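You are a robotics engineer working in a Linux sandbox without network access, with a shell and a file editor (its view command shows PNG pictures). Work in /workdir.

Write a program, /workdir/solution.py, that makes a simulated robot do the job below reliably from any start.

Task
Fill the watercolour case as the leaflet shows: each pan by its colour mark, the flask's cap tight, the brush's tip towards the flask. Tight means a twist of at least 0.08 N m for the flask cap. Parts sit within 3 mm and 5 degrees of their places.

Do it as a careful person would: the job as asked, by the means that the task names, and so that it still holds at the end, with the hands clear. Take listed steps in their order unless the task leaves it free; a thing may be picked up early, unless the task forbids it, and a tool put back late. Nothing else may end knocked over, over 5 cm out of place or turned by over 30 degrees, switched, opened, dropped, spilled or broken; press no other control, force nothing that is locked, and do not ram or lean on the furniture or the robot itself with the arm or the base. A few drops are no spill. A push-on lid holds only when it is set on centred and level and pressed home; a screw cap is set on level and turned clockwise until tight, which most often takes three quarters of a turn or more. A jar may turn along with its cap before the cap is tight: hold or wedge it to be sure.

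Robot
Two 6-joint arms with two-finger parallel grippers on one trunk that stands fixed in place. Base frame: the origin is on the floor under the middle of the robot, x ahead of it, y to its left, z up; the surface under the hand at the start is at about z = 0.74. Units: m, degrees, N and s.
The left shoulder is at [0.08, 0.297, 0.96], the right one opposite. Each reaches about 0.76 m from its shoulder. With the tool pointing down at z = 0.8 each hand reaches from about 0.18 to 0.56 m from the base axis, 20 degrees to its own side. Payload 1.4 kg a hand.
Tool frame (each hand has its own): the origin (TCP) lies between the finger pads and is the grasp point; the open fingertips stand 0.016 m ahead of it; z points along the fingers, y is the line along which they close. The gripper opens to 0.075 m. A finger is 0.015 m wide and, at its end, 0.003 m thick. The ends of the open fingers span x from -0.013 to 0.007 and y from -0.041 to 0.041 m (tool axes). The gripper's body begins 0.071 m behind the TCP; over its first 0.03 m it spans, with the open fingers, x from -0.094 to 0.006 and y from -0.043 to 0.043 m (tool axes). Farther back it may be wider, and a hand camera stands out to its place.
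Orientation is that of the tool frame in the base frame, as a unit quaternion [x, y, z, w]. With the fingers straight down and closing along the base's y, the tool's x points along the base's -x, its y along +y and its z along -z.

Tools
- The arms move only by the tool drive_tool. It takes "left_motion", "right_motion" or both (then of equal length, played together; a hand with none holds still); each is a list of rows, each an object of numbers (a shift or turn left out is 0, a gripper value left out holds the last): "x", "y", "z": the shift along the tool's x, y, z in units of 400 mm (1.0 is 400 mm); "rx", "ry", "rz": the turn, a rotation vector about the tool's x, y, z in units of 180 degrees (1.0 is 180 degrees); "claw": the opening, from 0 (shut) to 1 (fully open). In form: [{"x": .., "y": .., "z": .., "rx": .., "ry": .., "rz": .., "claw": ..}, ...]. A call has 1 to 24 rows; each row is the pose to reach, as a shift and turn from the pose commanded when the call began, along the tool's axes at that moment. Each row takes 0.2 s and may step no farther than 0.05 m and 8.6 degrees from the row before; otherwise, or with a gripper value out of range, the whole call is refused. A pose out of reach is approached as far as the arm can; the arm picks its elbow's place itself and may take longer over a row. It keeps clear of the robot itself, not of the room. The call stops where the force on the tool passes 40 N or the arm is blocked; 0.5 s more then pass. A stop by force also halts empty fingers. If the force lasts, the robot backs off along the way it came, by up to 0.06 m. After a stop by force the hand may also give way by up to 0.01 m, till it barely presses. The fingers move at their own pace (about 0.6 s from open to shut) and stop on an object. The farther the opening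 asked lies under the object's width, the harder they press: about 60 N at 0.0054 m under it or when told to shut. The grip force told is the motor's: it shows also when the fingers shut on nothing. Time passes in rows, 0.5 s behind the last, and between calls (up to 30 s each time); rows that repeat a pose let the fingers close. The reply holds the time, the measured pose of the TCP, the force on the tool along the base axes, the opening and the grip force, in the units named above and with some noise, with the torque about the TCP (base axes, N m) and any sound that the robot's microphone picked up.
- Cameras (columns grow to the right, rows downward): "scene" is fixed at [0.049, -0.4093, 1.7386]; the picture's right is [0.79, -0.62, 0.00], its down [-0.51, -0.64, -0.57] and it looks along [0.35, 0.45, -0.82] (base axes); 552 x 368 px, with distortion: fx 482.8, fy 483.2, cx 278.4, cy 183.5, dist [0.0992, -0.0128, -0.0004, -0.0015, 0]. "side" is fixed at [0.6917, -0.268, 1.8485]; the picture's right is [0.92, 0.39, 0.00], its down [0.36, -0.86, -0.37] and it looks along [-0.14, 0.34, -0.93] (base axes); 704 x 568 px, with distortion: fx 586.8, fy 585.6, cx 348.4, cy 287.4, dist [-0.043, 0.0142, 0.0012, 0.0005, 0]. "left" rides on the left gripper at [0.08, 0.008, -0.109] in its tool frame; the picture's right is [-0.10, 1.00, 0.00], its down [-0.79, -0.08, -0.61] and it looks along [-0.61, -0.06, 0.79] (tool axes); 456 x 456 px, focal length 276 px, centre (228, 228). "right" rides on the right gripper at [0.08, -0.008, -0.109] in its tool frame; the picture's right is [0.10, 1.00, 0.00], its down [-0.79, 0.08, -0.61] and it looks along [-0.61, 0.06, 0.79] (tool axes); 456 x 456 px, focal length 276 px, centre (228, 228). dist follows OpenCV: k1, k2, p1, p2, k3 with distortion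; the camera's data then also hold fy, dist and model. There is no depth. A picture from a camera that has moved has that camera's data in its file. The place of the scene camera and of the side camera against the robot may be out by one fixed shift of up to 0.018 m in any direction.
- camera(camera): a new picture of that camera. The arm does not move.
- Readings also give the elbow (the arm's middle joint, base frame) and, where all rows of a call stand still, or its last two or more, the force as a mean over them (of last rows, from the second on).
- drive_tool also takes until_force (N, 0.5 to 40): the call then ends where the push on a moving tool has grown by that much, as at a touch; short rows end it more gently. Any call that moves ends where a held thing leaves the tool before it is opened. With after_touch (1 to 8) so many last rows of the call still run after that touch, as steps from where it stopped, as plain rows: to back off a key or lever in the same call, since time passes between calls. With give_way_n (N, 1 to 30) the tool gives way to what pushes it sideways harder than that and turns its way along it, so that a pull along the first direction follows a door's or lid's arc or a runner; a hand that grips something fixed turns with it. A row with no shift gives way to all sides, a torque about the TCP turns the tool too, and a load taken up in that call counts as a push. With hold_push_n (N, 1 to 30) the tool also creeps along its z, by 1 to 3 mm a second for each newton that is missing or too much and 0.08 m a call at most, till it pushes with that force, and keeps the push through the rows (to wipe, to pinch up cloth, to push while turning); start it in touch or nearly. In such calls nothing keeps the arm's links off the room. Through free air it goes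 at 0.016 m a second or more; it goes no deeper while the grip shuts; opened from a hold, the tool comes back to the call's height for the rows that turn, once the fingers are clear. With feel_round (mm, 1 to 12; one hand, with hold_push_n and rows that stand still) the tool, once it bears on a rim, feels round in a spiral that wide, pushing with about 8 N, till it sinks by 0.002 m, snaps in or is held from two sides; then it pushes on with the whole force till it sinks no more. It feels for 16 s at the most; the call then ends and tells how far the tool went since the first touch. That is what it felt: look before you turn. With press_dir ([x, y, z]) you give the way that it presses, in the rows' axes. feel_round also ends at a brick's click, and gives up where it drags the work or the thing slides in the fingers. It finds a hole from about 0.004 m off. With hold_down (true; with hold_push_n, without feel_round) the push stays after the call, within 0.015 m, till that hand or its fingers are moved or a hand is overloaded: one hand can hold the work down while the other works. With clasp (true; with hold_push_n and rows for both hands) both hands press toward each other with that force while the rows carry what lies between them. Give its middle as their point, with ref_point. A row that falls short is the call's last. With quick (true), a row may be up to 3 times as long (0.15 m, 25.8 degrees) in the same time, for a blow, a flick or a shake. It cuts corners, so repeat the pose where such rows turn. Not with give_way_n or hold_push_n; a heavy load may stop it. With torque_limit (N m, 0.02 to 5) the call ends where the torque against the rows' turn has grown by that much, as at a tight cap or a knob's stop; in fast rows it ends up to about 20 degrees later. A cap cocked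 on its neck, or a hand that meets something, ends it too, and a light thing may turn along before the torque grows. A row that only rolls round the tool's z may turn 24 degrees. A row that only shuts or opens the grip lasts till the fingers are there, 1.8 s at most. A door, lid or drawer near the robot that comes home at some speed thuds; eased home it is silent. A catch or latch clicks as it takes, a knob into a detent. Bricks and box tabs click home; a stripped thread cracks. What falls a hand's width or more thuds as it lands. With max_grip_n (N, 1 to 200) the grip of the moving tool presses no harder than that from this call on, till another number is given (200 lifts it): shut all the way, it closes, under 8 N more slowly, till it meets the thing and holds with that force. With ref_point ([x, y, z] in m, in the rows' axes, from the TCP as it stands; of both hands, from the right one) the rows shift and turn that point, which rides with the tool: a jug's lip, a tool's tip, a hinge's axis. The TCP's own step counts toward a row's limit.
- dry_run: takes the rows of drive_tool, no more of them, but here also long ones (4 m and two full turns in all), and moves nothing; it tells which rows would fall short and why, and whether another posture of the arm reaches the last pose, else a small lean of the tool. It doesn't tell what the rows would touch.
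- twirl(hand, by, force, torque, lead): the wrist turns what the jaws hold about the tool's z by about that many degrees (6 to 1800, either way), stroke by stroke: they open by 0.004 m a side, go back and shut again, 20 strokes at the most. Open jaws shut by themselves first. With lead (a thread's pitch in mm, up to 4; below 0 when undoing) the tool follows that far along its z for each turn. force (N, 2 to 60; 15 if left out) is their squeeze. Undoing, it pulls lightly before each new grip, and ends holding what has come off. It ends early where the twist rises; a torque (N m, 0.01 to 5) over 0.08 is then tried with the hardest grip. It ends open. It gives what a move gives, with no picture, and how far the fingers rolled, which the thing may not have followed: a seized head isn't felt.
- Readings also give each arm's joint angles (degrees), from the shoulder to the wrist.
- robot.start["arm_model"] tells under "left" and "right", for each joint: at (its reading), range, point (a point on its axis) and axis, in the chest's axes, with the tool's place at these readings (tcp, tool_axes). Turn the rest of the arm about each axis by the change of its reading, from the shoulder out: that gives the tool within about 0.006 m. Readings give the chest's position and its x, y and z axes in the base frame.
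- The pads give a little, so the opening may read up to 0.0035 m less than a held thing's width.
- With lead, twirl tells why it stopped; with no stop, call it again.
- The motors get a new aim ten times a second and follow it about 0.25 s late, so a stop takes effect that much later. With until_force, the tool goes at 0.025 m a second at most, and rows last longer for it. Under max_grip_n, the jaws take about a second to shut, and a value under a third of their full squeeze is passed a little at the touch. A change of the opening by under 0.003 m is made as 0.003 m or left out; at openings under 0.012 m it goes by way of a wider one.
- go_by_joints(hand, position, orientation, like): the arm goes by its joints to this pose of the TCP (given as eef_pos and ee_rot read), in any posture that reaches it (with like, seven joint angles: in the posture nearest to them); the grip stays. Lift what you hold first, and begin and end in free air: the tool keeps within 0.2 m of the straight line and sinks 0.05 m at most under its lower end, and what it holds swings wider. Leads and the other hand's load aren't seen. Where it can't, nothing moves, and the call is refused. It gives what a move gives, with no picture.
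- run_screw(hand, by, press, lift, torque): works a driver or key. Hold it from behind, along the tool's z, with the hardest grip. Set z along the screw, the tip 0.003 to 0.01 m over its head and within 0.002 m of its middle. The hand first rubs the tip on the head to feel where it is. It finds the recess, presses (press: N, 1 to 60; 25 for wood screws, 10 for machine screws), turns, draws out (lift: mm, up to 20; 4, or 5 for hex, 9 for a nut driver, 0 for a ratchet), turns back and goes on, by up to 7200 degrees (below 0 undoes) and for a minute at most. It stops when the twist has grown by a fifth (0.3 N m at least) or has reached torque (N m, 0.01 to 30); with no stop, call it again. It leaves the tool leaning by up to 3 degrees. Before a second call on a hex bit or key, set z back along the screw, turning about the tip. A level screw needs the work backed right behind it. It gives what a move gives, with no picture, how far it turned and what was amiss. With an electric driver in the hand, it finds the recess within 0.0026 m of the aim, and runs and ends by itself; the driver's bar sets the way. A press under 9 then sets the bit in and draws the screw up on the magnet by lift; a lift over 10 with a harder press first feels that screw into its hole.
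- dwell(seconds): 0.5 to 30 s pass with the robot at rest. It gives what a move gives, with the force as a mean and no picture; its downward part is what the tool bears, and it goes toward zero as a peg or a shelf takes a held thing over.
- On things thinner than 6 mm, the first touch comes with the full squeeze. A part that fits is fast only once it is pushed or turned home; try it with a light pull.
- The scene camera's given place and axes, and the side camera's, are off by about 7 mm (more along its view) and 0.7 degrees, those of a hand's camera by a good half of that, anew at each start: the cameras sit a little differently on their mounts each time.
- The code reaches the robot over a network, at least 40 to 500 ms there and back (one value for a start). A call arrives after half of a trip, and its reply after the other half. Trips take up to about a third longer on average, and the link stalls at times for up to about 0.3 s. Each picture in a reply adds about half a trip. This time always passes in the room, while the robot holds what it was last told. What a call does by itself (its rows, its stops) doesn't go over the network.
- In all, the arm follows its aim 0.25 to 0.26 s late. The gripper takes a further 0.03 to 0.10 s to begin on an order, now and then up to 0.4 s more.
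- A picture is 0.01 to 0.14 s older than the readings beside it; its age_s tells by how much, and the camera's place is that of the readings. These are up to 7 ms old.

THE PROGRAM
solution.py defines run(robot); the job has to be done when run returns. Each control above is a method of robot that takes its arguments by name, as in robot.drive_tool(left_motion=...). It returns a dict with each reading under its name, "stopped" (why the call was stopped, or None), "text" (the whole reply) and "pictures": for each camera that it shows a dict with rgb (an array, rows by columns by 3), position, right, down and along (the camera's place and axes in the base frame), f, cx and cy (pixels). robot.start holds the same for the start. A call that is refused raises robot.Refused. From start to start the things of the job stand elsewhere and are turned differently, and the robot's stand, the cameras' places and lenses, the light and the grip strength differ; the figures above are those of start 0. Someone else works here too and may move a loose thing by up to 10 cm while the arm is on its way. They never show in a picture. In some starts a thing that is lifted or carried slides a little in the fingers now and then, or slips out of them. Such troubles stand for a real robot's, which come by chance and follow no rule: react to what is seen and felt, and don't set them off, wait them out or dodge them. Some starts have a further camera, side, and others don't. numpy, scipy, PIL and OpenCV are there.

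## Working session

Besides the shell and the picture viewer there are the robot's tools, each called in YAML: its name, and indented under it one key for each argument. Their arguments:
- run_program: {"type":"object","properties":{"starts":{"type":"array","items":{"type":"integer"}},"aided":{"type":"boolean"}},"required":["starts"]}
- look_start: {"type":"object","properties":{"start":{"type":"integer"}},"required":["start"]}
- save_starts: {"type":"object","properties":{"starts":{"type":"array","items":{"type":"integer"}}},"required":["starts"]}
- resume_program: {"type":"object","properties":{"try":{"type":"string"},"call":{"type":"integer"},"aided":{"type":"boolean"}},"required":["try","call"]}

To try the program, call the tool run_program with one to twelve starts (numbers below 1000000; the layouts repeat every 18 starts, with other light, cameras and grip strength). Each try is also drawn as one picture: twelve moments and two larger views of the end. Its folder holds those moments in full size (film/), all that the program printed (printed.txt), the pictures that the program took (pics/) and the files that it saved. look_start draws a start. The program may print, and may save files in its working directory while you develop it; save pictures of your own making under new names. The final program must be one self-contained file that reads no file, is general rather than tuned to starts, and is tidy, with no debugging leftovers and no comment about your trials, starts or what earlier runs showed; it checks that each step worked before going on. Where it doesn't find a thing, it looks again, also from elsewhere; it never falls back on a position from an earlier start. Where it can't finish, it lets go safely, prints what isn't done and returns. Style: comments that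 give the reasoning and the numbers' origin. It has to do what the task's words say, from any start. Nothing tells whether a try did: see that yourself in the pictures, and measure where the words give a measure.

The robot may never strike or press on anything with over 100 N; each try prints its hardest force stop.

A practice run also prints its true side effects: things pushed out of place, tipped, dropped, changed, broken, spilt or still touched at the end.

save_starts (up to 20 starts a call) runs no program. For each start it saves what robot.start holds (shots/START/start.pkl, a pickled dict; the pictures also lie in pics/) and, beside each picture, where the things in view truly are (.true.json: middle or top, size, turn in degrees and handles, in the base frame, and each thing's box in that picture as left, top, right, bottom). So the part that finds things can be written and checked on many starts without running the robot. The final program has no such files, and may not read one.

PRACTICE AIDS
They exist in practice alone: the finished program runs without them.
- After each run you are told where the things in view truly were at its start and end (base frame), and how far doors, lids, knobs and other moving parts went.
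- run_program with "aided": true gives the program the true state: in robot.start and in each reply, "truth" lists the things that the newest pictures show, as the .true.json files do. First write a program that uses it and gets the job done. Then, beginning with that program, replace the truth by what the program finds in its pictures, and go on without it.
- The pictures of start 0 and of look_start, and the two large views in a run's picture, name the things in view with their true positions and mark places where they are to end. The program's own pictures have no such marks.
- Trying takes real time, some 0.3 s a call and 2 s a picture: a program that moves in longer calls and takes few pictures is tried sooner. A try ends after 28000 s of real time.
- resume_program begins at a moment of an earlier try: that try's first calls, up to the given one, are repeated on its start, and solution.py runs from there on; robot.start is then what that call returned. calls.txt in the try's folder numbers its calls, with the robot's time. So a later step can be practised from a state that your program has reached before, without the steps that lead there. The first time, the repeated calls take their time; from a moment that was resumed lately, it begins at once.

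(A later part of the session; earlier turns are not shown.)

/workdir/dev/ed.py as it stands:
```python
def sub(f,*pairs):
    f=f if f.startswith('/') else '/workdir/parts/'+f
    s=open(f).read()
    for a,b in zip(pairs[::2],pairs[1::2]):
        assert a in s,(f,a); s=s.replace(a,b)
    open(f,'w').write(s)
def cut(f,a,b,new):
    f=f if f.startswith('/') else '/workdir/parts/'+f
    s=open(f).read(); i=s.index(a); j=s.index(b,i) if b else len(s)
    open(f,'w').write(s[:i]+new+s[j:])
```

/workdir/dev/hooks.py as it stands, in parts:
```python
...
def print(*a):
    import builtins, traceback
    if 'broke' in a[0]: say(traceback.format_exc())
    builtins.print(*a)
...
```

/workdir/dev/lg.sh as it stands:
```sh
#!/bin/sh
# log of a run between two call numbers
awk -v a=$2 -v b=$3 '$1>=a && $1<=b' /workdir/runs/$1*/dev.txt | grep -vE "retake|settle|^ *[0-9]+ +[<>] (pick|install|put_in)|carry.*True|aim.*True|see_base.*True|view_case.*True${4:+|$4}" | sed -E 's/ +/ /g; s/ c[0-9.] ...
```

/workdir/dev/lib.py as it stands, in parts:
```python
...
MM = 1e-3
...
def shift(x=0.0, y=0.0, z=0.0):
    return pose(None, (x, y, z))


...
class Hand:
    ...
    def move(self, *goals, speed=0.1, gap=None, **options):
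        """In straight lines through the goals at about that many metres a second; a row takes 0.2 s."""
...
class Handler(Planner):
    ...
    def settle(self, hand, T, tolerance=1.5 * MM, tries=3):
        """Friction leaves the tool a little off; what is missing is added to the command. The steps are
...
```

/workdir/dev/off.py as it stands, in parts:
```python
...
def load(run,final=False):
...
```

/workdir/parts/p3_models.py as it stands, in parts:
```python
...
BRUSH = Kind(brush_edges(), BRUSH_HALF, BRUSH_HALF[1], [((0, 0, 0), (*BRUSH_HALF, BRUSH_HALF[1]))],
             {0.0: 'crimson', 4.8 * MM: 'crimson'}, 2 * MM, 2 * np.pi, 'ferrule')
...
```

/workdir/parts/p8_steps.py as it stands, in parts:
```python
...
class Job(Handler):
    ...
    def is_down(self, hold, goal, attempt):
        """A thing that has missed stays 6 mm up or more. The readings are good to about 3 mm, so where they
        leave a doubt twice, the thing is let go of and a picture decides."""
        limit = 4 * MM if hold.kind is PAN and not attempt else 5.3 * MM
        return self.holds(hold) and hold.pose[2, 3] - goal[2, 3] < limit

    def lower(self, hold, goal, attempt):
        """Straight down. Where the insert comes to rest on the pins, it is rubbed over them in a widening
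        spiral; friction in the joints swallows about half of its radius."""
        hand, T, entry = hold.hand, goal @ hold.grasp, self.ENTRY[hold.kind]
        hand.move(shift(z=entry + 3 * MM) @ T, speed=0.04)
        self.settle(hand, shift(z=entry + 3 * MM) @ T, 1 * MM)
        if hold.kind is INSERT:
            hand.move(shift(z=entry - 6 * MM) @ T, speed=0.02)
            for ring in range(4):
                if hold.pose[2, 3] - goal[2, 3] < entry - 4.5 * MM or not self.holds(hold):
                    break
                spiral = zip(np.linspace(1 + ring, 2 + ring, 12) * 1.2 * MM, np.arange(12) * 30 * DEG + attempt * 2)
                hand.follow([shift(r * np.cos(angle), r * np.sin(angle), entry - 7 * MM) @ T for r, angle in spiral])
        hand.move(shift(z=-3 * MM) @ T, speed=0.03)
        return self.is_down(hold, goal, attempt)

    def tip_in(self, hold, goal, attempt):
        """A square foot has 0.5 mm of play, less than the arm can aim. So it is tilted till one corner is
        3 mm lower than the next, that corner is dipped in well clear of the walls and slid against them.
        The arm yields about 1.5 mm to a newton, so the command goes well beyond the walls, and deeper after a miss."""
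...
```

```bash
cd /workdir; for f in runs/04[0-9]_start*/dev.txt runs/03[5-9]_start*/dev.txt; do grep -A4 "lower <brush" $f | grep -E "lower <brush|sits .* brush" | sed -E 's/ +/ /g; s/c[0-9.]+ gap[0-9.]+//; s/\([-0-9.,]+\) / /' | cut -c1-110 | sed "s|^|$(echo $f | cut -d/ -f2) |"; done | head -120
```

```text
043_start124  517 lower <brush right w10 lean22 >  0 = True [ 0.3 0.5 -0.5 0.1 0. 0.1]
043_start124  520 sits p108 brush = False fit39/0.54 [ 0. -0.5 -0. -0. 0. -0.1] true(360,-144,18,-5,t18)
043_start124  522 sits p109 brush = False fit37/0.51 [-0. -0.4 0. -0. 0. -0.2] true(360,-144,18,-5,t18)
043_start124  541 lower <brush right w10 lean0 >  0 = True [ 0.1 -0.5 -0.4 -0.2 0.1 -0. ]
043_start124  544 sits p115 brush = True fit70/0.97 [-0.4 -0.3 -0. 0. -0. -0.1] true(346,-142,18,-5,t18)
043_start125  445 lower <brush right w10 lean44 >  0 = True [ 1.7 -0.4 0.2 0.1 -0.1 0.1]
043_start125  448 sits p104 brush = True fit66/0.92 [ 0.3 -0.3 0.2 0.1 0.1 0.4] true(305,41,17,-96,t36)
043_start126  441 lower <brush right w10 lean22 >  0 = True [-0.8 0.3 1.1 0. 0.1 0.1]
043_start126  444 sits p105 brush = True fit70/0.97 [ 1.1 0.1 0.3 0. -0.7 -0.2] true(305,20,18,-80,t18)
043_start128  476 lower <brush right w10 lean41 >  0 = True [ 0.5 -0.3 -0.4 -0.4 -0.1 0.2]
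043_start128  479 sits p111 brush = True fit70/0.97 [-0.3 -0.4 -0.8 -0. 0.2 0.2] true(412,-129,18,66,t19)
043_start129  430 lower <brush right w10 lean22 >  0 = True [ 1.2 0.1 0.9 -0. -0.1 -0.2]
043_start129  433 sits p102 brush = False fit51/0.71 [ 1. -0.4 0.3 0.1 0. 0.1] true(345,80,18,-112,t18)
043_start129  435 sits p103 brush = True fit64/0.89 [ 0.7 -0.3 0.5 0. -0.3 0.2] true(345,80,18,-112,t18)
043_start135  464 lower <brush right w10 lean28 >  0 = True [ 1.2 -0.5 2.1 0.2 -0.2 -0.1]
043_start135  467 sits p107 brush = False fit59/0.82 [-1.6 -0.1 0.7 0. 0.8 0.3] true(305,29,18,-74,t18)
043_start135  469 sits p108 brush = True fit62/0.98 [-1.7 0.3 0.4 -0. -0.4 0. ] true(305,29,18,-74,t18)
044_start132  0 lower <brush right w10 lean22 >  0 = True [-0.3 0.3 0.7 0.2 0.1 -0. ]
044_start132  0 sits p122 brush = True fit72/1.00 [ 0.2 -0.3 0.2 0. 0.4 0.2] 
044_start133  0 lower <brush right w10 lean22 >  0 = True [ 0.1 -0.2 1.7 -0.1 -0.2 -0.1]
044_start133  0 sits p126 brush = False fit69/0.96 [-2.4 0.1 0.4 -0. 0.4 -0.1] 
044_start133  0 sits p127 brush = False fit66/1.00 [-2.2 -0.2 0.5 -0. -0.3 0.1] 
044_start133  0 lower <brush left w10 lean0 >  0 = True [-0.3 0.2 0.1 -0.1 -0.1 -0.1]
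044_start133  0 sits p133 brush = True fit71/0.99 [-0.3 -0. 0. -0. -0.2 -0.3] 
044_start134  0 lower <brush right w10 lean10 >  0 = True [ 0.8 -0.9 0.1 0.2 0.1 0.1]
044_start134  0 sits p244 brush = True fit70/0.97 [ 1.1 -0.4 0.1 0. -0.1 -0.1] 
044_start136  0 lower <brush right w10 lean14 >  0 = True [-0.3 1.1 1.6 -0.1 -0.1 -0.3]
044_start136  0 sits p154 brush = False fit71/0.99 [-2.8 -0.2 0.5 -0. -0.2 0.3] 
044_start136  0 sits p155 brush = False fit71/0.99 [-2.9 0.2 0.5 -0. -0.8 0.4] 
044_start136  0 lower <brush right w10 lean0 >  0 = True [-0.9 0.6 1.2 0.1 -0. 0.1]
044_start136  0 sits p161 brush = True fit69/0.96 [-2.1 -0.5 0.4 0. 0.1 -0.2] 
045_start131  502 lower <brush right w10 lean30 >  0 = True [-0.8 0.5 0.9 0.3 0.2 0. ]
045_start131  505 sits p148 brush = True fit71/0.99 [-1.8 -0.6 0.8 -0. -0. 0.3] true(309,-34,17,-89,t36)
045_start132  656 lower <brush right w10 lean20 >  0 = True [ 0.9 1.4 0.3 0.3 -0.3 0.2]
045_start132  659 sits p146 brush = True fit72/1.00 [ 1.2 -0.1 0.1 -0.1 0.3 0.7] true(372,99,17,-177,t25)
045_start136  569 lower <brush right w10 lean10 >  0 = True [-0.3 0.1 0.3 -0.1 0. -0. ]
045_start136  572 sits p127 brush = False fit71/0.99 [-2.2 -0.5 0.5 0. -0.5 -0.1] true(341,-108,17,-51,t47)
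045_start136  574 sits p128 brush = True fit71/0.99 [-2.3 0. 0.5 -0. -0.8 -0.1] true(341,-108,17,-51,t47)
049_start143  684 lower <brush right w10 lean44 >  0 = True [-1.9 1.6 0.1 0.3 0.5 -0.2]
049_start143  687 sits p148 brush = False fit41/0.57 [-1.2 0.2 0.2 0. 0.3 0.4] true(305,44,17,-96,t51)
049_start143  689 sits p149 brush = False fit71/0.99 [-3. 0.3 0.2 -0. -0.3 0.4] true(305,44,17,-96,t51)
049_start143  711 lower <brush left w10 lean0 >  0 = True [-1.9 0.7 -0.5 -0.2 0.4 0.1]
049_start143  714 sits p155 brush = False fit71/0.99 [-2.6 -0.2 -0.3 0. -0.7 -0. ] true(305,44,17,-96,t54)
049_start143  716 sits p156 brush = False fit72/1.00 [-2.6 0.1 -0.2 0. -0.5 0.1] true(305,44,17,-96,t54)
049_start143  736 lower <brush left w10 lean0 >  0 = True [-2. 1.1 -0.2 -0.2 0.4 0.2]
049_start143  739 sits p162 brush = False fit70/0.97 [-2.6 -0.5 -0.3 -0. -0.9 0. ] true(304,44,17,-96,t55)
049_start143  741 sits p163 brush = False fit72/1.00 [-2.4 -0.3 0. -0. -0.6 0.1] true(304,44,17,-96,t55)
049_start143  765 lower <brush right w10 lean0 >  0 = True [-1.4 0.2 0.7 0.3 0.1 0.3]
049_start143  768 sits p170 brush = False fit67/0.93 [-2.6 -0.2 0.1 0. -0.1 -0.2] true(304,44,17,-97,t54)
049_start143  770 sits p171 brush = False fit70/0.97 [-2.3 -0.2 0.4 0. -0.3 -0.3] true(304,44,17,-97,t54)
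049_start143  792 lower <brush left w10 lean0 >  0 = True [-1.3 1.3 -1.1 0. 0.2 0.2]
049_start143  795 sits p177 brush = False fit70/0.97 [-2.2 -0.5 -0.2 0. -0.5 -0.1] true(304,43,17,-96,t54)
049_start143  797 sits p178 brush = False fit72/1.00 [-2.1 -0.3 -0.1 0. -0.8 -0. ] true(304,43,17,-96,t54)
049_start143  817 lower <brush left w10 lean0 >  0 = True [-2.2 0.9 -0.7 -0.3 0.5 0.1]
049_start143  820 sits p184 brush = False fit72/1.00 [-3.1 -0.5 -0.4 -0. -0.8 0. ] true(304,44,17,-96,t54)
049_start143  822 sits p185 brush = False fit70/0.97 [-3.1 -0.3 -0.1 0. -0.5 0. ] true(304,44,17,-96,t54)
049_start143  843 lower <brush left w10 lean0 >  0 = True [-0.8 1.5 -0.7 -0.1 0.3 0.3]
049_start143  846 sits p192 brush = False fit69/0.96 [-2.2 0.3 -0.3 0. -0.8 0.3] true(304,43,17,-96,t52)
049_start143  848 sits p193 brush = False fit71/0.99 [-2. 0.5 -0.2 -0. -0.8 0.3] true(304,43,17,-96,t52)
049_start143  868 lower <brush left w10 lean0 >  0 = True [-1.7 1. -0.3 -0.4 0.3 0.2]
049_start143  871 sits p199 brush = False fit71/0.99 [-2.3 -0.5 -0.5 -0. -0.6 0. ] true(303,44,17,-96,t54)
049_start143  873 sits p200 brush = False fit72/1.00 [-2.4 -0.2 -0.2 0. -0.8 0.1] true(303,44,17,-96,t54)
049_start143  893 lower <brush left w10 lean0 >  0 = True [-1.1 0.9 -0.8 0.1 -0.1 0.2]
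049_start143  896 sits p206 brush = False fit71/0.99 [-2.4 -0.4 0.2 -0. -0.2 -0. ] true(303,43,17,-96,t54)
049_start143  898 sits p207 brush = False fit72/1.00 [-2.1 -0.3 -0.2 -0. -0.5 -0. ] true(303,43,17,-96,t54)
049_start143  918 lower <brush left w10 lean0 >  0 = True [-1.6 0.9 -0.2 -0.4 0.4 0.2]
049_start143  921 sits p213 brush = False fit72/1.00 [-2.9 -0.5 -0.2 -0. -0.9 0. ] true(303,44,17,-96,t54)
049_start143  923 sits p214 brush = False fit71/0.99 [-2.6 -0.3 -0. 0. -0.6 0.1] true(303,44,17,-96,t54)
049_start143  943 lower <brush left w10 lean0 >  0 = True [-1.1 1. -0.4 0. -0.1 0.1]
049_start143  946 sits p220 brush = True fit69/0.96 [-1.5 -0.4 -0.2 -0. -0.2 0.1] true(303,43,17,-96,t54)
049_start144  421 lower <brush right w10 lean22 >  0 = True [0. 0.7 0.4 0.2 0.2 0.1]
049_start144  424 sits p101 brush = True fit68/0.94 [ 0.1 -0.5 0.4 -0. -0.1 0. ] true(305,19,18,-81,t23)
049_start145  433 lower <brush right w10 lean14 >  0 = True [ 1.1 -1.2 0.6 -0.2 -0.1 0. ]
049_start145  436 sits p99 brush = False fit69/0.96 [ 2.6 -0. 0. 0. -0.5 0. ] true(302,-83,19,-68,t0)
049_start145  438 sits p100 brush = False fit69/0.96 [ 2.7 0.3 0.2 -0. -0.2 -0. ] true(302,-83,19,-68,t0)
049_start145  459 lower <brush right w10 lean0 >  0 = True [ 1.1 -1.4 0.1 -0.4 -0.1 -0.3]
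049_start145  462 sits p106 brush = True fit70/0.97 [ 1.7 0.1 0.2 -0. -0.2 -0.2] true(302,-82,19,-69,t0)
049_start146  469 lower <brush right w10 lean41 >  0 = True [-0.3 -0.4 0.5 -0.3 -0.1 -0. ]
049_start146  472 sits p110 brush = True fit72/1.00 [ 0.1 0.2 -0.6 -0. -0.1 -0.2] true(413,-132,17,64,t49)
049_start147  427 lower <brush right w10 lean22 >  0 = True [-1.1 0.4 0.5 0.1 -0. 0. ]
049_start147  430 sits p101 brush = True fit60/0.83 [ 0.3 -0.8 -0.2 0.1 -0. -0.2] true(343,79,18,-112,t20)
049_start148  473 lower <brush right w10 lean36 >  0 = True [-0.8 -0.5 0.4 0. 0.2 -0. ]
049_start148  476 sits p107 brush = True fit70/0.97 [-1.5 -0. 0.2 0. -0.6 -0.1] true(338,-139,17,-10,t36)
049_start148  499 lower <brush right w10 lean0 >  0 = True [-1.7 -0.4 0.1 -0.1 0.1 0. ]
049_start148  502 sits p115 brush = True fit71/0.99 [-1.6 -0.4 0.1 0. 0.4 0.1] true(339,-139,17,-10,t36)
037_start118  402 lower <brush right w10 lean14 >  0 = True [-0.7 0.8 1.2 -0.2 0. 0. ]
037_start118  405 sits p95 brush = True fit61/0.85 [ 0.1 0.4 0.5 -0. -0. 0. ] true(346,-111,18,-49,t18)
037_start119  420 lower <brush right w10 lean28 >  0 = True [ 1.1 0.2 -0.9 0.2 0. 0. ]
037_start119  423 sits p97 brush = True fit72/1.00 [ 0.7 -0.3 -0.3 -0. 0.3 0.1] true(380,40,18,178,t22)
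037_start120  432 lower <brush right w10 lean14 >  0 = True [-0.2 -0.4 0. 0. -0.1 0.2]
037_start120  435 sits p98 brush = True fit72/1.00 [ 1.1 -0.1 0.1 0. -0.6 0.2] true(298,-26,18,-62,t18)
037_start121  445 lower <brush right w10 lean30 >  0 = True [ 0.3 0.3 0.9 -0. -0. -0. ]
037_start121  448 sits p105 brush = True fit70/0.97 [ 0.7 0.2 1. 0. -0.1 -0.2] true(391,-27,17,172,t36)
037_start122  487 lower <brush right w10 lean22 >  0 = True [ 0.9 -0.7 0.4 -0.2 -0.1 -0.1]
037_start122  490 sits p112 brush = True fit67/0.93 [-0.7 -0.5 0.5 -0. 0.7 0.2] true(305,57,18,-88,t19)
037_start123  464 lower <brush right w10 lean30 >  0 = True [-0.3 -0.6 0.2 -0. -0. 0.1]
037_start123  467 sits p101 brush = True fit66/0.92 [-1.4 0.1 -0. -0.1 0.2 0.3] true(401,100,19,-139,t0)
038_start127  665 lower <brush right w10 lean14 >  0 = True [-0.4 -0.6 0.4 0.2 -0. 0.2]
038_start127  668 sits p132 brush = True fit72/1.00 [ 0. 0.4 0.2 -0. -0.4 -0. ] true(286,-80,18,-79,t18)
```

```bash
cd /workdir; cat dev/hooks.py | head -150; grep -n "BRUSH" parts/p3_models.py
```

```text
# ======== dev hooks
import pickle, time, sys, json, glob, types
np.set_printoptions(linewidth=200, suppress=True, precision=1)
MD = np.repeat((1e3, 1 / DEG), 3)
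PICS = []; STATES = {}; CALLS = [0]; DEPTH = [0]; LAST = {}
class Counted:
    def __init__(self, robot): self.r = robot; self.Refused = robot.Refused; self.start = robot.start
    def __getattr__(self, name):
        f = getattr(self.r, name)
        def g(**k):
            r = f(**k); CALLS[0] += 1
            if r.get('truth'): LAST['truth'] = r['truth']
            if r.get('t'): LAST['t'] = r['t']
            if r.get('stopped'): say('STOPPED', name, r['stopped'])
            if 'out of reach' in r.get('text', ''): say('SHORT', [l for l in r['text'].split('\n') if 'out of reach' in l])
            if name in ('twirl',): say([l for l in r['text'].split('\n') if not l.startswith(('left', 'right', 'chest'))], {k: v for k, v in r.items() if k not in ('text', 'truth', 'pictures') and not k.startswith(('left', 'right', 'chest'))})
            return r
        return g
LOG = open('dev.txt', 'a', buffering=1)
def say(*a): LOG.write(f"{CALLS[0]:4d} " + ' ' * DEPTH[0] + ' '.join(str(x) for x in a) + '\n')
def fp(T): return f'({T[0,3]*1e3:.1f},{T[1,3]*1e3:.1f},{T[2,3]*1e3-740:.1f},{yaw_of(T)/DEG:.1f})'
def fmt(x):
    if isinstance(x, Hold): return f'<{x.name} {x.hand.side} w{x.width*1e3:.0f} lean{np.degrees(np.arccos(np.clip(-x.taken[2,2],-1,1))):.0f} c{x.cost:.1f} gap{x.hand.gap*1e3:.1f}>'
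    if isinstance(x, Hand): return x.side
    if isinstance(x, Picture): return f'p{x.number}'
    if isinstance(x, Fit): return f'fit{x.count}/{x.share:.2f}'
    if isinstance(x, np.ndarray): return fp(x) if x.shape == (4, 4) else (f'way{len(x)}{fp(x[-1])}' if x.ndim == 3 else str(x))
    if isinstance(x, (float, np.floating)): return f'{x*1e3:.1f}m'
    if isinstance(x, (list, tuple)): return '[' + ','.join(fmt(y) for y in x[:6] if not (isinstance(y, np.ndarray) and y.ndim == 2 and y.shape != (4, 4))) + ']'
    if callable(x): return ''
    return str(x)
def trace(cls, name, enter=False, after=None):
    f = getattr(cls, name)
    def g(self, *a, **k):
        if enter: say('>', name, *map(fmt, a)); DEPTH[0] += 1
        old = a[0].grasp if name == 'see_held' else None
        try: r = f(self, *a, **k)
        finally:
            if enter: DEPTH[0] -= 1
        extra = to_vec(a[0].grasp @ inv(old)) * MD if old is not None else (after(self, a, r) if after else '')
        say('<' if enter else '', name, *([] if enter else map(fmt, a)), '=', fmt(r), extra)
        return r
    setattr(cls, name, g)
_look = Hand.look
def _logged_look(self):
    p = _look(self)
    p.number = len(PICS); job = LAST.get('job')
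    PICS.append(dict(jpg=cv2.imencode('.png', p.raw)[1], given=p.given, q=p.q, side=self.side, gap=self.gap, clear=np.packbits(p.clear), at=dict(job.at) if job else None,
        placed=set(job.placed) if job else None, truth=LAST.pop('truth', None), values=self.calibration.values, fingers=bool(self.calibration.fingers), cal=self.calibration))
    return p
Hand.look = _logged_look
def checkpoint(job, tag):
    rs = [h.robot for h in job.hands]
    for h in job.hands: h.robot = None; h.reply = {k: v for k, v in h.reply.items() if k not in ('pictures', 'truth')}
    STATES[CALLS[0]] = pickle.dumps(dict(job=plain(job), calls=CALLS[0]))
    for h, r in zip(job.hands, rs): h.robot = r
    say('CHECKPOINT', tag)
def plain(o):
    if isinstance(o, (Scene, Hand, Calibration, Fit)): return ('OBJ', type(o).__name__, {k: plain(v) for k, v in o.__dict__.items() if k != 'robot'})
    if isinstance(o, list): return [plain(x) for x in o]
    if isinstance(o, tuple): return tuple(plain(x) for x in o)
    return o
def unplain(o):
    if isinstance(o, tuple) and len(o) == 3 and isinstance(o[0], str) and o[0] == 'OBJ':
        x = object.__new__(globals()['Job' if o[1] in ('Handler', 'Job') and 'Job' in globals() else o[1]]); x.__dict__.update({k: unplain(v) for k, v in o[2].items()}); return x
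    if isinstance(o, list): return [unplain(x) for x in o]
    if isinstance(o, tuple): return tuple(unplain(x) for x in o)
    return o
def restore(robot, run, call):
    D = pickle.loads(pickle.load(open(glob.glob(f'/workdir/runs/{run}*/states.pkl')[0], 'rb'))[call])
    job = unplain(D['job']); CALLS[0] = call
    for h in job.hands:
        h.robot = robot; c = h.calibration; h.hold = None
        if len(c.values) == 13: c.values = np.r_[c.values[:12], 0, 0, c.values[12], 0, 0]
    job.__dict__.setdefault('fallen', set()); job.places['cap'] = shift(*SOCKET, FLOOR + SHOULDER)
    job.robot = robot; LAST['job'] = job
    return job
def dump(extra=None):
    pickle.dump(STATES, open('states.pkl', 'wb'))
    for p in PICS:
        c = p.pop('cal'); p.update(gain=c.gain, mount=c.given_mount)
    pickle.dump(dict(extra=extra, pics=PICS), open('log.pkl', 'wb'))
    import resource; say('PEAK MB', resource.getrusage(resource.RUSAGE_SELF).ru_maxrss // 1024)
def rms(c):
    out = []
    for place in {v[2] for v in c.views}:
        Ts = [c.tool(q) @ c.mount @ f.T for q, f, pl in c.views if pl == place]
        e = np.array([to_vec(inv(flat(*Ts[0][:2, 3], TABLE, yaw_of(Ts[0]))) @ T) for T in Ts]); e[:, [0, 1, 5]] -= e[:, [0, 1, 5]].mean(0); out += list(e)
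    return np.sqrt(np.mean(np.square(out), 0)) * MD if out else None
def cal(job):
    for h in job.hands:
        c = h.calibration
        say(h.side, bool(c.fingers), len(c.views), 'off', c.values[:6] / DEG, 'mount', c.values[6:12] * MD, 'base', c.values[12:] * MD[:5], 'rms', rms(c))
def true_of(name):
    t = PICS[-1]['truth']
    if not t: return ''
    t = t['things'] if isinstance(t, dict) else t
    at = LAST['job'].at.get(name)
    t = [x for x in t if x['name'].endswith('pan' if name in PAINTS else name.split()[-1])]
    if not t or at is None: return ''
    x = min(t, key=lambda x: norm(np.array(x['centre'][:2]) - at[:2, 3]))
    return f"true({x['centre'][0]*1e3:.0f},{x['centre'][1]*1e3:.0f},{x['foot_top_z'][0]*1e3-740:.0f},{x['yaw']:.0f},t{x['tilt']})"
for n in ('pick', 'set_aside', 'bring_case', 'pull_insert', 'search'): trace(Handler, n, True)
for n in ('see_held', 'close_on', 'case_route', 'carry'): trace(Handler, n)
trace(Handler, 'settle', after=lambda s, a, r: (a[0].pose[:3, 3] - a[1][:3, 3]) * 1e3)
trace(Handler, 'see', after=lambda s, a, r: fp(s.at[a[1]]) + true_of(a[1]))
trace(Handler, 'see_base', after=lambda s, a, r: fp(s.at['case']) + true_of('case'))
trace(Handler, 'view_case', after=lambda s, a, r: fp(s.at['case']) + true_of('case'))
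trace(Handler, 'calibrate', after=lambda s, a, r: cal(s))
trace(Handler, 'survey', after=lambda s, a, r: {k: fp(T) for k, T in s.at.items()})
for n in ('install', 'put_in'): trace(Job, n, True)
trace(Job, 'aim')
trace(Job, 'lower', after=lambda s, a, r: to_vec(inv(a[1]) @ a[0].pose) * MD)
trace(Job, 'tip_in', after=lambda s, a, r: to_vec(inv(a[1]) @ a[0].pose) * MD)
trace(Job, 'sits', after=lambda s, a, r: f"{fmt(LAST['fit'][0])} {to_vec(LAST['fit'][1]) * MD} {true_of(a[1])}")
_fit_edges = fit_edges
def fit_edges(picture, edges, T, *a, **k):
    f = _fit_edges(picture, edges, T, *a, **k); LAST['fit'] = f, inv(T) @ f.T
    return f
trace(Job, 'twist', after=lambda s, a, r: f'{a[0].twist} {a[0].gap}')
def print(*a):
    import builtins, traceback
    if 'broke' in a[0]: say(traceback.format_exc())
    builtins.print(*a)
trace(Job, 'tip_on', after=lambda s, a, r: to_vec(inv(a[1]) @ a[0].pose) * MD); trace(Job, 'tighten', True); trace(Job, 'put_back', True); trace(Job, 'achieve', True)
def _forms(s, name): return ' '.join(f + fp(s.at[f]) + f't{tilt_of(s.at[f])/DEG:.0f}' + true_of(f) for f in (name, *TUMBLED.get(KINDS[name], ())) if f in s.at)
trace(Job, 'see_askew', after=lambda s, a, r: _forms(s, a[1])); trace(Job, 'stand_up', True)

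trace(Job, 'inspect', True); trace(Job, 'read_marks', after=lambda s, a, r: all(np.allclose(s.places[n], INSERT_PLACE @ shift(*xy)) for n, xy in zip(PAINTS, POCKETS)))
for n in ('survey', 'bring_case', 'calibrate', 'achieve'):
    def _wrap(n=n, f=getattr(Job, n)):
        def g(self, *a, **k):
            r = f(self, *a, **k)
            if DEPTH[0] == 0: checkpoint(self, f"{n} {a} t={LAST.get('t')} cpu={time.process_time():.0f}")
            return r
        setattr(Job, n, g)
    _wrap()
_init = Job.__init__
def _logged_init(self, robot):
    _init(self, robot); LAST['job'] = self
Job.__init__ = _logged_init
_run = run
MOVES = []
_follow = Hand.follow
def _logged_follow(self, path, gap=None, rest=1, **o):
    q0 = self.q; was = self.astray
    r = _follow(self, path, gap, rest, **o)
    MOVES.append(dict(side=self.side, q0=q0, path=self.calibration.readings(np.array(path)), cmd=joints_for(self.side, self.command), q=self.q, ok=r and not was and not self.astray,
26:BRUSH_PLACE, CRADLES = shift(-16.1 * MM, -58 * MM, 24 * MM), (-54.5 * MM, 11.7 * MM)
27:BRUSH_HALF, HANDLE_END, FERRULE_END, BRUSH_ON_REST = (77.5 * MM, 5 * MM), 27.8 * MM, 52 * MM, 17 * MM
115:    edges, end, radius = Edges(), BRUSH_HALF[0], BRUSH_HALF[1] - 0.3 * MM
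168:CASE_SOLIDS = (case_edges().boxes + [((x, BRUSH_PLACE[1, 3], 18 * MM), (3 * MM, 8 * MM, 6.3 * MM)) for x in CRADLES]
183:BRUSH = Kind(brush_edges(), BRUSH_HALF, BRUSH_HALF[1], [((0, 0, 0), (*BRUSH_HALF, BRUSH_HALF[1]))],
```

```bash
cd /workdir/dev; cat > e1.py <<'EOF'
from ed import *
sub('p8_steps.py', '''        hand.move(shift(z=-3 * MM) @ T, speed=0.03)
        return self.is_down(hold, goal, attempt)
''', '''        hand.move(shift(z=-3 * MM) @ T, speed=0.03)
        if hold.kind is BRUSH:          # the cradles don't guide it lengthwise, so the arm's drift is made good
            along = goal[:3, 0]
            self.settle(hand, shift(*along * (along @ (T - hand.pose)[:3, 3])) @ hand.pose, 0.5 * MM, 5)
        return self.is_down(hold, goal, attempt)
''')
EOF
python e1.py; cd ..; sh dev/lg.sh 049_start143 235 372 "" 150
```

```text
 237 sits p69 insert = True fit415/0.99 [ 0.4 0.5 -0.6 -0.3 -0. 0. ] true(382,46,12,-96,t0)
 237 read_marks p69 = None True
 237 < achieve = True 
 237 CHECKPOINT achieve ('insert',) t=446.5 cpu=74
 237 > achieve yellow
 241 see p70 yellow 20.0m 209.4m = True (354.6,-160.7,1.1,-56.6)true(356,-159,0,123,t0)
 246 close_on <yellow right w32 l20 g31.0> = True 
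 247 see_held <yellow right w32 l20 g31.0> p71 = True [-2.8 -0. 0.4 0.2 1.8 -0.1]
 251 see_held <yellow right w32 l20 g31.0> p72 = True [ 0. 0. 0. -0. -0. 0.]
 253 see_held <yellow right w32 l20 g31.0> p73 = True [ 0. 0. 0. -0. -0. 0.]
 258 tip_in <yellow right w32 l20 g31.0> (413.1,97.5,12.5,83.5) 0 = False [ 2.1 -2.1 6.4 0.2 -1.3 -0.1]
 260 see_held <yellow right w32 l20 g31.0> p74 = True [ 0. 0. 0. -0. -0. 0.]
 262 see_held <yellow right w32 l20 g31.0> p75 = True [-0. -0. -0. -0. -0. 0.]
 264 see_held <yellow right w32 l20 g31.0> p76 = True [-0. -0. -0. -0. -0. 0.]
 266 see_held <yellow right w32 l20 g31.0> p77 = True [-0. -0. -0. -0. -0. 0.]
 267 aim <yellow right w32 l20 g31.0> (-84.0,43.0,-727.6,180.0) 24.0m = False 
 267 > put_back <yellow right w32 l20 g31.0>
 270 see_held <yellow right w32 l20 g31.0> p78 = True [-0. -0. -0. -0. -0. 0.]
 273 < put_back = None 
 281 see p80 yellow 20.0m 209.4m = True (490.3,-38.8,1.7,-0.1)true(489,-36,0,-180,t0)
 286 close_on <yellow right w32 l20 g30.7> = True 
 287 see_held <yellow right w32 l20 g30.7> p81 = True [ 1.5 0. -0.6 0.2 -2.2 -0.1]
 291 see_held <yellow right w32 l20 g30.7> p82 = True [ 0. -0. 0. 0. 0. -0.]
 293 see_held <yellow right w32 l20 g30.7> p83 = True [ 0. -0. 0. 0. 0. -0.]
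 295 see_held <yellow right w32 l20 g30.7> p84 = True [ 0. -0. 0. 0. 0. -0.]
 300 tip_in <yellow right w32 l20 g30.7> (413.0,98.5,12.0,83.6) 0 = False [ 0.6 0.2 6.2 0.5 -1. -0.1]
 302 see_held <yellow right w32 l20 g30.7> p85 = True [ 0. -0. 0. 0. 0. -0.]
 304 see_held <yellow right w32 l20 g30.7> p86 = True [ 0. -0. 0. 0. 0. -0.]
 306 see_held <yellow right w32 l20 g30.7> p87 = True [ 0. -0. 0. 0. 0. -0.]
 312 tip_in <yellow right w32 l20 g30.7> (412.7,98.7,12.5,84.0) 1 = False [ 0.8 -1.4 5.8 0.3 -1.1 -0.4]
 314 see_held <yellow right w32 l20 g30.7> p88 = True [ 0. 0. 0. -0. 0. -0.]
 316 see_held <yellow right w32 l20 g30.7> p89 = True [ 0. -0. 0. 0. 0. -0.]
 322 tip_in <yellow right w32 l20 g30.7> (413.8,98.2,12.8,83.3) 2 = False [ 1.6 -4.8 6.6 -0.5 -0.8 -0.3]
 324 see_held <yellow right w32 l20 g30.7> p90 = True [ 0. -0. 0. 0. 0. -0.]
 326 see_held <yellow right w32 l20 g30.7> p91 = True [-0. 0. -0. 0. -0. -0.]
 332 tip_in <yellow right w32 l20 g30.7> (414.6,97.5,12.4,83.2) 3 = False [ 1.2 -0.2 6.1 0.6 -1.1 -0.1]
 333 > put_back <yellow right w32 l20 g30.7>
 335 see_held <yellow right w32 l20 g30.7> p92 = True [ 0. 0. 0. -0. -0. 0.]
 338 < put_back = None 
 346 see p94 yellow 20.0m 209.4m = True (531.4,-38.8,2.4,29.8)true(530,-36,0,-150,t0)
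 351 close_on <yellow right w32 l20 g30.7> = True 
 352 see_held <yellow right w32 l20 g30.7> p95 = True [-1.9 0. 0.5 0.5 1.6 -0.4]
 355 see_held <yellow right w32 l20 g30.7> p96 = True [ 0. -0. 0. 0. 0. -0.]
 357 see_held <yellow right w32 l20 g30.7> p97 = True [ 0. -0. 0. 0. -0. -0.]
 362 tip_in <yellow right w32 l20 g30.7> (411.9,98.5,12.0,83.8) 0 = False [ 2.5 -1.5 6.4 0.3 -1. -0.2]
 364 see_held <yellow right w32 l20 g30.7> p98 = True [ 0. -0. 0. 0. -0. -0.]
 366 see_held <yellow right w32 l20 g30.7> p99 = True [-2.5 0. 2.2 0.1 -0.9 -0.1]
 372 tip_in <yellow right w32 l20 g30.7> (413.2,97.9,12.3,83.7) 1 = True [ 0.9 -1.2 -1.9 0.4 -0.5 -0.3]
```

```bash
cd /workdir; awk '$1>=247 && $1<=380' runs/049_start143/dev.txt | grep -E "settle|see_base|tip_in|aim" | sed -E 's/ +/ /g; s/<yellow[^>]*>//' | cut -c1-150; grep -E "^ *[0-9]+ +(left|right) " runs/049_start143/dev.txt | cut -c1-250
```

```text
 251 see_base p72 (-84.0,43.0,-727.6,180.0) = True (360.5,18.7,-0.1,-96.5)true(360,19,0,-97,t0)
 253 see_base p73 (-84.0,43.0,-727.6,180.0) = True (360.9,18.9,0.1,-96.5)true(360,19,0,-97,t0)
 253 aim  (-84.0,43.0,-727.6,180.0) 24.0m = True 
 257 settle right (414.0,91.8,46.6,60.6) = 6.9m [-2.3 -2.5 -6. ]
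 258 tip_in  (413.1,97.5,12.5,83.5) 0 = False [ 2.1 -2.1 6.4 0.2 -1.3 -0.1]
 260 see_base p74 (-84.0,43.0,-727.6,180.0) = True (361.5,19.6,0.6,-96.6)true(360,19,0,-97,t0)
 262 see_base p75 (-84.0,43.0,-727.6,180.0) = True (360.9,19.6,0.0,-96.6)true(360,19,0,-97,t0)
 264 see_base p76 (-84.0,43.0,-727.6,180.0) = True (360.9,19.8,0.2,-96.5)true(360,19,0,-97,t0)
 266 see_base p77 (-84.0,43.0,-727.6,180.0) = True (360.9,19.8,0.1,-96.5)true(360,19,0,-97,t0)
 267 aim  (-84.0,43.0,-727.6,180.0) 24.0m = False 
 285 settle right (486.5,-38.8,25.3,-0.1) = 3.2m [-0.8 -0.7 -3. ]
 291 see_base p82 (-84.0,43.0,-727.6,180.0) = True (360.7,19.2,-0.5,-96.5)true(360,19,0,-97,t0)
 293 see_base p83 (-84.0,43.0,-727.6,180.0) = True (360.4,19.7,-0.4,-96.4)true(360,19,0,-97,t0)
 295 see_base p84 (-84.0,43.0,-727.6,180.0) = True (360.8,19.8,-0.4,-96.4)true(360,19,0,-97,t0)
 295 aim  (-84.0,43.0,-727.6,180.0) 24.0m = True 
 299 settle right (414.1,95.3,47.7,63.6) = 3.3m [-1. -1.2 -2.9]
 300 tip_in  (413.0,98.5,12.0,83.6) 0 = False [ 0.6 0.2 6.2 0.5 -1. -0.1]
 302 see_base p85 (-84.0,43.0,-727.6,180.0) = True (360.9,19.7,0.4,-96.0)true(360,19,0,-96,t0)
 304 see_base p86 (-84.0,43.0,-727.6,180.0) = True (361.2,20.0,0.2,-95.9)true(360,19,0,-96,t0)
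 306 see_base p87 (-84.0,43.0,-727.6,180.0) = True (361.1,19.7,0.1,-96.0)true(360,19,0,-96,t0)
 306 aim  (-84.0,43.0,-727.6,180.0) 24.0m = True 
 310 settle right (411.0,95.9,48.2,105.3) = 3.8m [-1.2 -1.4 -3.3]
 312 tip_in  (412.7,98.7,12.5,84.0) 1 = False [ 0.8 -1.4 5.8 0.3 -1.1 -0.4]
 314 see_base p88 (-84.0,43.0,-727.6,180.0) = True (361.1,20.1,0.3,-96.7)true(360,19,0,-96,t0)
 316 see_base p89 (-84.0,43.0,-727.6,180.0) = True (361.2,19.8,0.4,-96.7)true(360,19,0,-96,t0)
 316 aim  (-84.0,43.0,-727.6,180.0) 24.0m = True 
 320 settle right (414.7,94.6,49.4,39.9) = 0.8m [ 0. -0.7 -0.4]
 322 tip_in  (413.8,98.2,12.8,83.3) 2 = False [ 1.6 -4.8 6.6 -0.5 -0.8 -0.3]
 324 see_base p90 (-84.0,43.0,-727.6,180.0) = True (361.8,19.4,0.5,-96.8)true(360,19,0,-96,t0)
 326 see_base p91 (-84.0,43.0,-727.6,180.0) = True (361.9,19.2,0.0,-96.8)true(360,19,0,-96,t0)
 326 aim  (-84.0,43.0,-727.6,180.0) 24.0m = True 
 330 settle right (415.7,94.3,48.1,63.2) = 1.8m [1. 1.2 1. ]
 332 tip_in  (414.6,97.5,12.4,83.2) 3 = False [ 1.2 -0.2 6.1 0.6 -1.1 -0.1]
 350 settle right (528.1,-40.7,26.0,29.8) = 3.0m [-1. -1.4 -2.4]
 355 see_base p96 (-84.0,43.0,-727.6,180.0) = True (360.4,19.6,-0.5,-96.3)true(360,19,0,-96,t0)
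 357 see_base p97 (-84.0,43.0,-727.6,180.0) = True (360.1,19.7,-0.4,-96.2)true(360,19,0,-96,t0)
 357 aim  (-84.0,43.0,-727.6,180.0) 24.0m = True 
 361 settle right (412.7,92.9,48.7,62.3) = 6.1m [-2.8 -2.7 -4.7]
 362 tip_in  (411.9,98.5,12.0,83.8) 0 = False [ 2.5 -1.5 6.4 0.3 -1. -0.2]
 364 see_base p98 (-84.0,43.0,-727.6,180.0) = True (361.3,19.2,0.4,-96.3)true(360,19,0,-96,t0)
 366 see_base p99 (-84.0,43.0,-727.6,180.0) = True (361.2,19.2,-0.1,-96.3)true(360,19,0,-96,t0)
 366 aim  (-84.0,43.0,-727.6,180.0) 24.0m = True 
 370 settle right (411.4,89.4,50.8,108.8) = 1.9m [-0.4 -1.3 -1.3]
 372 tip_in  (413.2,97.9,12.3,83.7) 1 = True [ 0.9 -1.2 -1.9 0.4 -0.5 -0.3]
 375 see_base p100 (-84.0,43.0,-727.6,0.0) = True (362.2,18.1,0.2,-97.3)true(360,19,0,-96,t0)
  73 left True 7 off [ 0.1  0.   0.  -3.5 -1.3  1. ] mount [ 1.9 -2.2 -2.2  0.   0.1 -0.2] base [-12.7   3.5   2.3   0.   -0.1] rms [1.1 0.4 0.3 0.1 0.  0.1]
  73 right True 7 off [-0.5 -0.1  0.2 -0.2  1.5  1.1] mount [-2.8  1.3  9.5  0.   0.7  0.3] base [-0.6 -0.2 -2.8 -0.6 -0.5] rms [0.6 0.9 0.8 0.1 0.1 0.1]
 171 left True 11 off [ 0.1  0.1  0.1 -3.7 -1.3  1.1] mount [ 1.9 -2.1 -2.1  0.1  0.1 -0.1] base [-12.5   3.4   3.3   0.1  -0.1] rms [1.1 0.4 0.2 0.1 0.  0.1]
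 171 right True 11 off [-0.5 -0.1  0.2 -0.4  1.4  1.1] mount [-2.7  1.3  9.6  0.   0.6  0.3] base [-0.9 -1.5 -1.1 -0.7 -0.4] rms [0.6 0.8 0.7 0.1 0.1 0.1]
```

```bash
cd /workdir; sed -n '150,200p' dev/hooks.py; sed -n '250,262p;296,300p' runs/049_start143/calls.txt | cut -c1-250; ls runs/049_start143
```

```text
    MOVES.append(dict(side=self.side, q0=q0, path=self.calibration.readings(np.array(path)), cmd=joints_for(self.side, self.command), q=self.q, ok=r and not was and not self.astray,
                      rest=rest, by=sys._getframe(1).f_code.co_name, by2=sys._getframe(2).f_code.co_name, held=self.hold.name if self.hold else None, call=CALLS[0]))
    return r
Hand.follow = _logged_follow
_dump = dump
def dump(extra=None):
    _dump(extra); pickle.dump(MOVES, open('moves.pkl', 'wb'))
250 470.6 s drive_tool
251 470.6 s camera
252 471.8 s drive_tool
253 471.8 s camera
254 474.2 s drive_tool
255 475.2 s drive_tool
256 476.1 s drive_tool
257 477.1 s drive_tool
258 481.7 s drive_tool
259 483.1 s drive_tool
260 483.1 s camera
261 484.3 s drive_tool
262 484.3 s camera
296 538.6 s drive_tool
297 539.6 s drive_tool
298 540.6 s drive_tool
299 541.5 s drive_tool
300 546.1 s drive_tool
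calls.txt
dev.txt
film
film.png
log.pkl
moves.pkl
pics
printed.txt
solution.py
states.pkl
```

```bash
cd /workdir; cat > dev/t40.py <<'EOF'
import pickle, sys, glob, numpy as np
np.set_printoptions(linewidth=200, suppress=True, precision=1)
M = pickle.load(open(glob.glob(f'/workdir/runs/{sys.argv[1]}*/moves.pkl')[0], 'rb'))
D = 180 / np.pi
for m in M:
    if int(sys.argv[2]) <= m['call'] <= int(sys.argv[3]):
        print(m['call'], m['by'], m['by2'], len(m['path']), 'q', m['q'] * D, 'moved', (m['q'] - m['q0']) * D, 'q-goal', (m['q'] - m['path'][-1]) * D, 'q-cmd', (m['q'] - m['cmd']) * D)
EOF
python dev/t40.py 049_start143 249 268 | sed -E 's/ +/ /g'; python dev/t40.py 049_start143 353 373 | sed -E 's/ +/ /g'; sed -n 1,60p parts/p6_plan.py
```

```text
250 travel carry 21 q [47.5 62.6 51.8 51.6 10.3 33.3] moved [ 18.7 35.5 -66.8 17.1 29.9 119. ] q-goal [-0.4 0.2 1.8 -1.8 0.6 -0.1] q-cmd [-0.4 -0.5 1.3 -1.4 0.6 -0. ]
252 move aim 1 q [47.7 62.5 51.3 52.1 10. 33.4] moved [ 0.2 -0.1 -0.5 0.5 -0.2 0.2] q-goal [-0.3 0. 1.3 -1.2 0.4 0.1] q-cmd [-0.5 0.5 1.8 -1.5 0.7 -0. ]
254 move tip_in 7 q [47.4 53.5 73.3 29.3 10.6 33.4] moved [ -0.3 -9. 22. -22.8 0.6 -0.1] q-goal [-0.3 0.7 0.4 -1. 0.5 0. ] q-cmd [-0.3 0. -0.1 -0.7 0.5 0.1]
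258 move tip_in 19 q [47.6 63.3 52.7 48.9 10.6 33.4] moved [ 0. 9.8 -20. 18. 0. 0.1] q-goal [-0.4 -1.2 0.4 -0.2 1. 0. ] q-cmd [-0.3 -1.9 0.9 -0.5 0.9 -0.1]
259 move put_in 2 q [47.5 63.2 50.5 53. 10.2 33.5] moved [-0. -0.1 -2.2 4.2 -0.4 0.2] q-goal [-0.4 0.5 0.7 -0.4 0.6 0.2] q-cmd [-0.6 1.2 1.2 -0.8 0.9 0.2]
261 move aim 1 q [47.6 63.2 50.3 53. 10.3 33.5] moved [ 0.1 -0. -0.2 -0.1 0.1 -0.1] q-goal [-0.3 0.2 1.3 -0.9 0.7 0.2] q-cmd [-0.5 0.9 1.8 -1.2 1. 0.5]
263 move aim 1 q [47.6 63.2 50.1 53.1 10.3 33.4] moved [ 0. 0. -0.2 0.1 -0. -0. ] q-goal [-0.3 0.4 0.7 -0.5 0.7 0.2] q-cmd [-0.5 1.1 1.2 -0.8 1. 0.5]
265 move aim 1 q [47.6 63.2 50.1 53.1 10.3 33.4] moved [-0. 0. -0. -0. 0. 0.] q-goal [-0.4 0.4 0.7 -0.5 0.7 0.2] q-cmd [-0.6 1.1 1.2 -0.8 1. 0.5]
267 move aim 1 q [47.6 63.3 50. 53.1 10.3 33.5] moved [ 0. 0. -0.1 0.1 0. 0.1] q-goal [-0.3 0.4 0.6 -0.4 0.7 0.2] q-cmd [-0.5 1.1 1.1 -0.7 1. 0.5]
353 move rise 3 q [29. 62.9 54.2 45. 0.4 -0.5] moved [-0.3 -0.8 -2. 3.7 0.3 0.1] q-goal [-0.2 1.2 -0.1 -0.2 0.3 0.1] q-cmd [-0.2 1.9 0.4 -0.6 0.3 0. ]
354 travel carry 9 q [47.5 62.4 51.3 52.7 10.4 33. ] moved [18.5 -0.5 -2.8 7.7 10. 33.5] q-goal [-0.2 -0.2 2.1 -1.4 0.5 -0.2] q-cmd [-0.2 -0.9 1.6 -1. 0.5 -0.1]
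356 move aim 1 q [47.8 62.7 50.5 53.1 10.1 33.3] moved [ 0.4 0.3 -0.9 0.5 -0.2 0.3] q-goal [-0.1 -0.2 1.7 -1.1 0.2 0.1] q-cmd [-0.3 -0.9 2.2 -1.4 0.5 -0.2]
358 move tip_in 8 q [47.6 53.3 72.3 30.7 11. 33.2] moved [ -0.3 -9.4 21.8 -22.4 0.9 -0.1] q-goal [-0.1 0.6 -0.3 -0.2 0.6 0. ] q-cmd [-0.2 -0.1 -0.8 0.2 0.6 0. ]
362 move tip_in 19 q [47.7 63.9 50.9 50.4 10.8 33.1] moved [ 0.2 10.6 -21.3 18.6 -0.3 -0.1] q-goal [-0.3 -0.7 -0.6 0.6 0.9 -0.1] q-cmd [-0.3 -1.4 -0.1 0.3 0.9 -0.2]
363 move put_in 2 q [47.7 63.1 50.6 53. 10.7 33.4] moved [-0. -0.8 -0.4 2.6 -0.1 0.3] q-goal [-0.3 0.3 1.7 -1.2 0.7 0.2] q-cmd [-0.5 1. 2.2 -1.6 1. -0. ]
365 move aim 2 q [47.6 63.4 47.9 54.6 10.5 33.3] moved [-0. 0.2 -2.7 1.7 -0.2 -0. ] q-goal [-0.2 0.4 -0.5 0.1 0.5 0.1] q-cmd [-0.3 0.7 -0. -0.2 0.8 0.1]
367 move tip_in 7 q [44.3 58.4 62.2 41.7 20.7 33.6] moved [ -3.3 -5. 14.3 -12.9 10.2 0.3] q-goal [-0.2 0.5 0.5 -0.8 0.3 0.1] q-cmd [-0.2 -0.2 0. -0.5 0.3 0.1]
372 move tip_in 20 q [47.2 63. 54.2 47.8 11.2 33.1] moved [ 2.9 4.4 -6.4 4. -9.6 -0.7] q-goal [-0.3 0.1 -0.2 -0.1 0.6 -0.2] q-cmd [-0.5 -0.6 0.1 0.2 0.7 0.1]


# ---------------------------------------------------------------- choosing grasps, free spots and ways

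FINGERTIP, TIP_HALF = 16 * MM, 6 * MM        # the tips' flat ends lie this far ahead of the TCP


def grasp_pose(tips, heading, lean):
    """The tool with the middle of its pads over the point tips, and its lowest corner at that point's height."""
    T = tool_pose((0, 0, 0), heading, lean)
    T[:2, 3] = tips[:2] - 11 * MM * T[:2, 2]
    T[2, 3] = tips[2] + FINGERTIP * np.cos(lean) + TIP_HALF * abs(np.sin(lean))
    return T


class Grasps:
    """Ways to hold a kind of thing, as tool poses in its frame. The fingers always close square on its
    sides, but they may lean in their own plane, which adds reach at the cost of a flatter view.
    An option gives the fingertips' place (mm), the heading, the width, a cost and a roll about the thing's x."""

    def __init__(self, options, leans=range(-10, 41, 5)):
        rows = [(grasp_pose(np.array(tips) * MM, heading * DEG, lean * DEG), roll * DEG, width * MM,
                 cost + (lean / 22) ** 2 + (roll / 40) ** 2)
                for tips, heading, width, cost, roll in options for lean in leans]
        self.upright, rolls, self.width, self.cost = map(np.array, zip(*rows))
        self.taken = np.array([turn('x', roll) for roll in rolls]) @ self.upright     # a round handle, from aside


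def square_options(height, half, long_cost=0.0):
    return [((0, 0, height), heading, 2 * half[heading % 180 == 0] / MM, long_cost * (heading % 180 == 0), 0)
            for heading in (0, 90, 180, 270)]


WALL_MIDDLE, WALL = np.add(CASE_HALF, CASE_INNER) / 2 / MM, (CASE_HALF[0] - CASE_INNER[0]) / MM
GRASPS = {
    # A pan's foot goes 6 mm into its pocket, the flask's 11.5 mm into its socket.
    PAN: Grasps(square_options(6.5, PAN_HALF, 0.3)),
    FLASK: Grasps(square_options(18, FLASK_HALF)),
    INSERT: Grasps(square_options(PLATE / MM + 2.5, TAB_HALF, 1.0)),
    CAP: Grasps([((0, 0, 3.5), heading, 2 * CAP_RADIUS / MM, 0, 0) for heading in range(0, 360, 30)]),
    # Between the notches of the rest and of the cradles. Held by the ferrule it may droop, so that is a last resort.
    BRUSH: Grasps([((x, 0, -depth), heading, 10, 4 * (x > 20) + (depth < 6), roll) for x in (-14, -4, 6, 47)
                   for depth in (7, 4.5) for heading in (0, 180) for roll in range(-60, 61, 10)], range(-10, 41, 10)),
    # What has tumbled is held on the axis about which it is to be stood up.
    **{kind: Grasps([((0, 0, z), heading, 2 * kind.half[1] / MM, 0, 0) for heading in (0, 180)], range(-45, 46, 5))
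       for kind, z in ((LYING_FLASK, 12), (LYING_PAN, 7), (UPTURNED_PAN, 4))},
    # The case is dragged by a wall, best near the wall's middle.
    CASE: Grasps([((*xy, FLOOR / MM + 1.5), heading + back, WALL, (norm(xy) / 110) ** 2, 0)
                  for s in (1, -1) for back in (0, 180)
                  for heading, spots in ((0, [(x, s * WALL_MIDDLE[1]) for x in range(-100, 101, 25)]),
                                         (90, [(s * WALL_MIDDLE[0], y) for y in range(-60, 61, 30)]))
                  for xy in spots]),
}


@functools.cache
def gripper_points(gap):
    """Points on the fingers, the gripper's body and the camera, and the extra room that each should have."""
    fingers = []
    for z in (16, 12, 8, 4, 0, -5, -10, -16, -24, -34, -46, -60):
```

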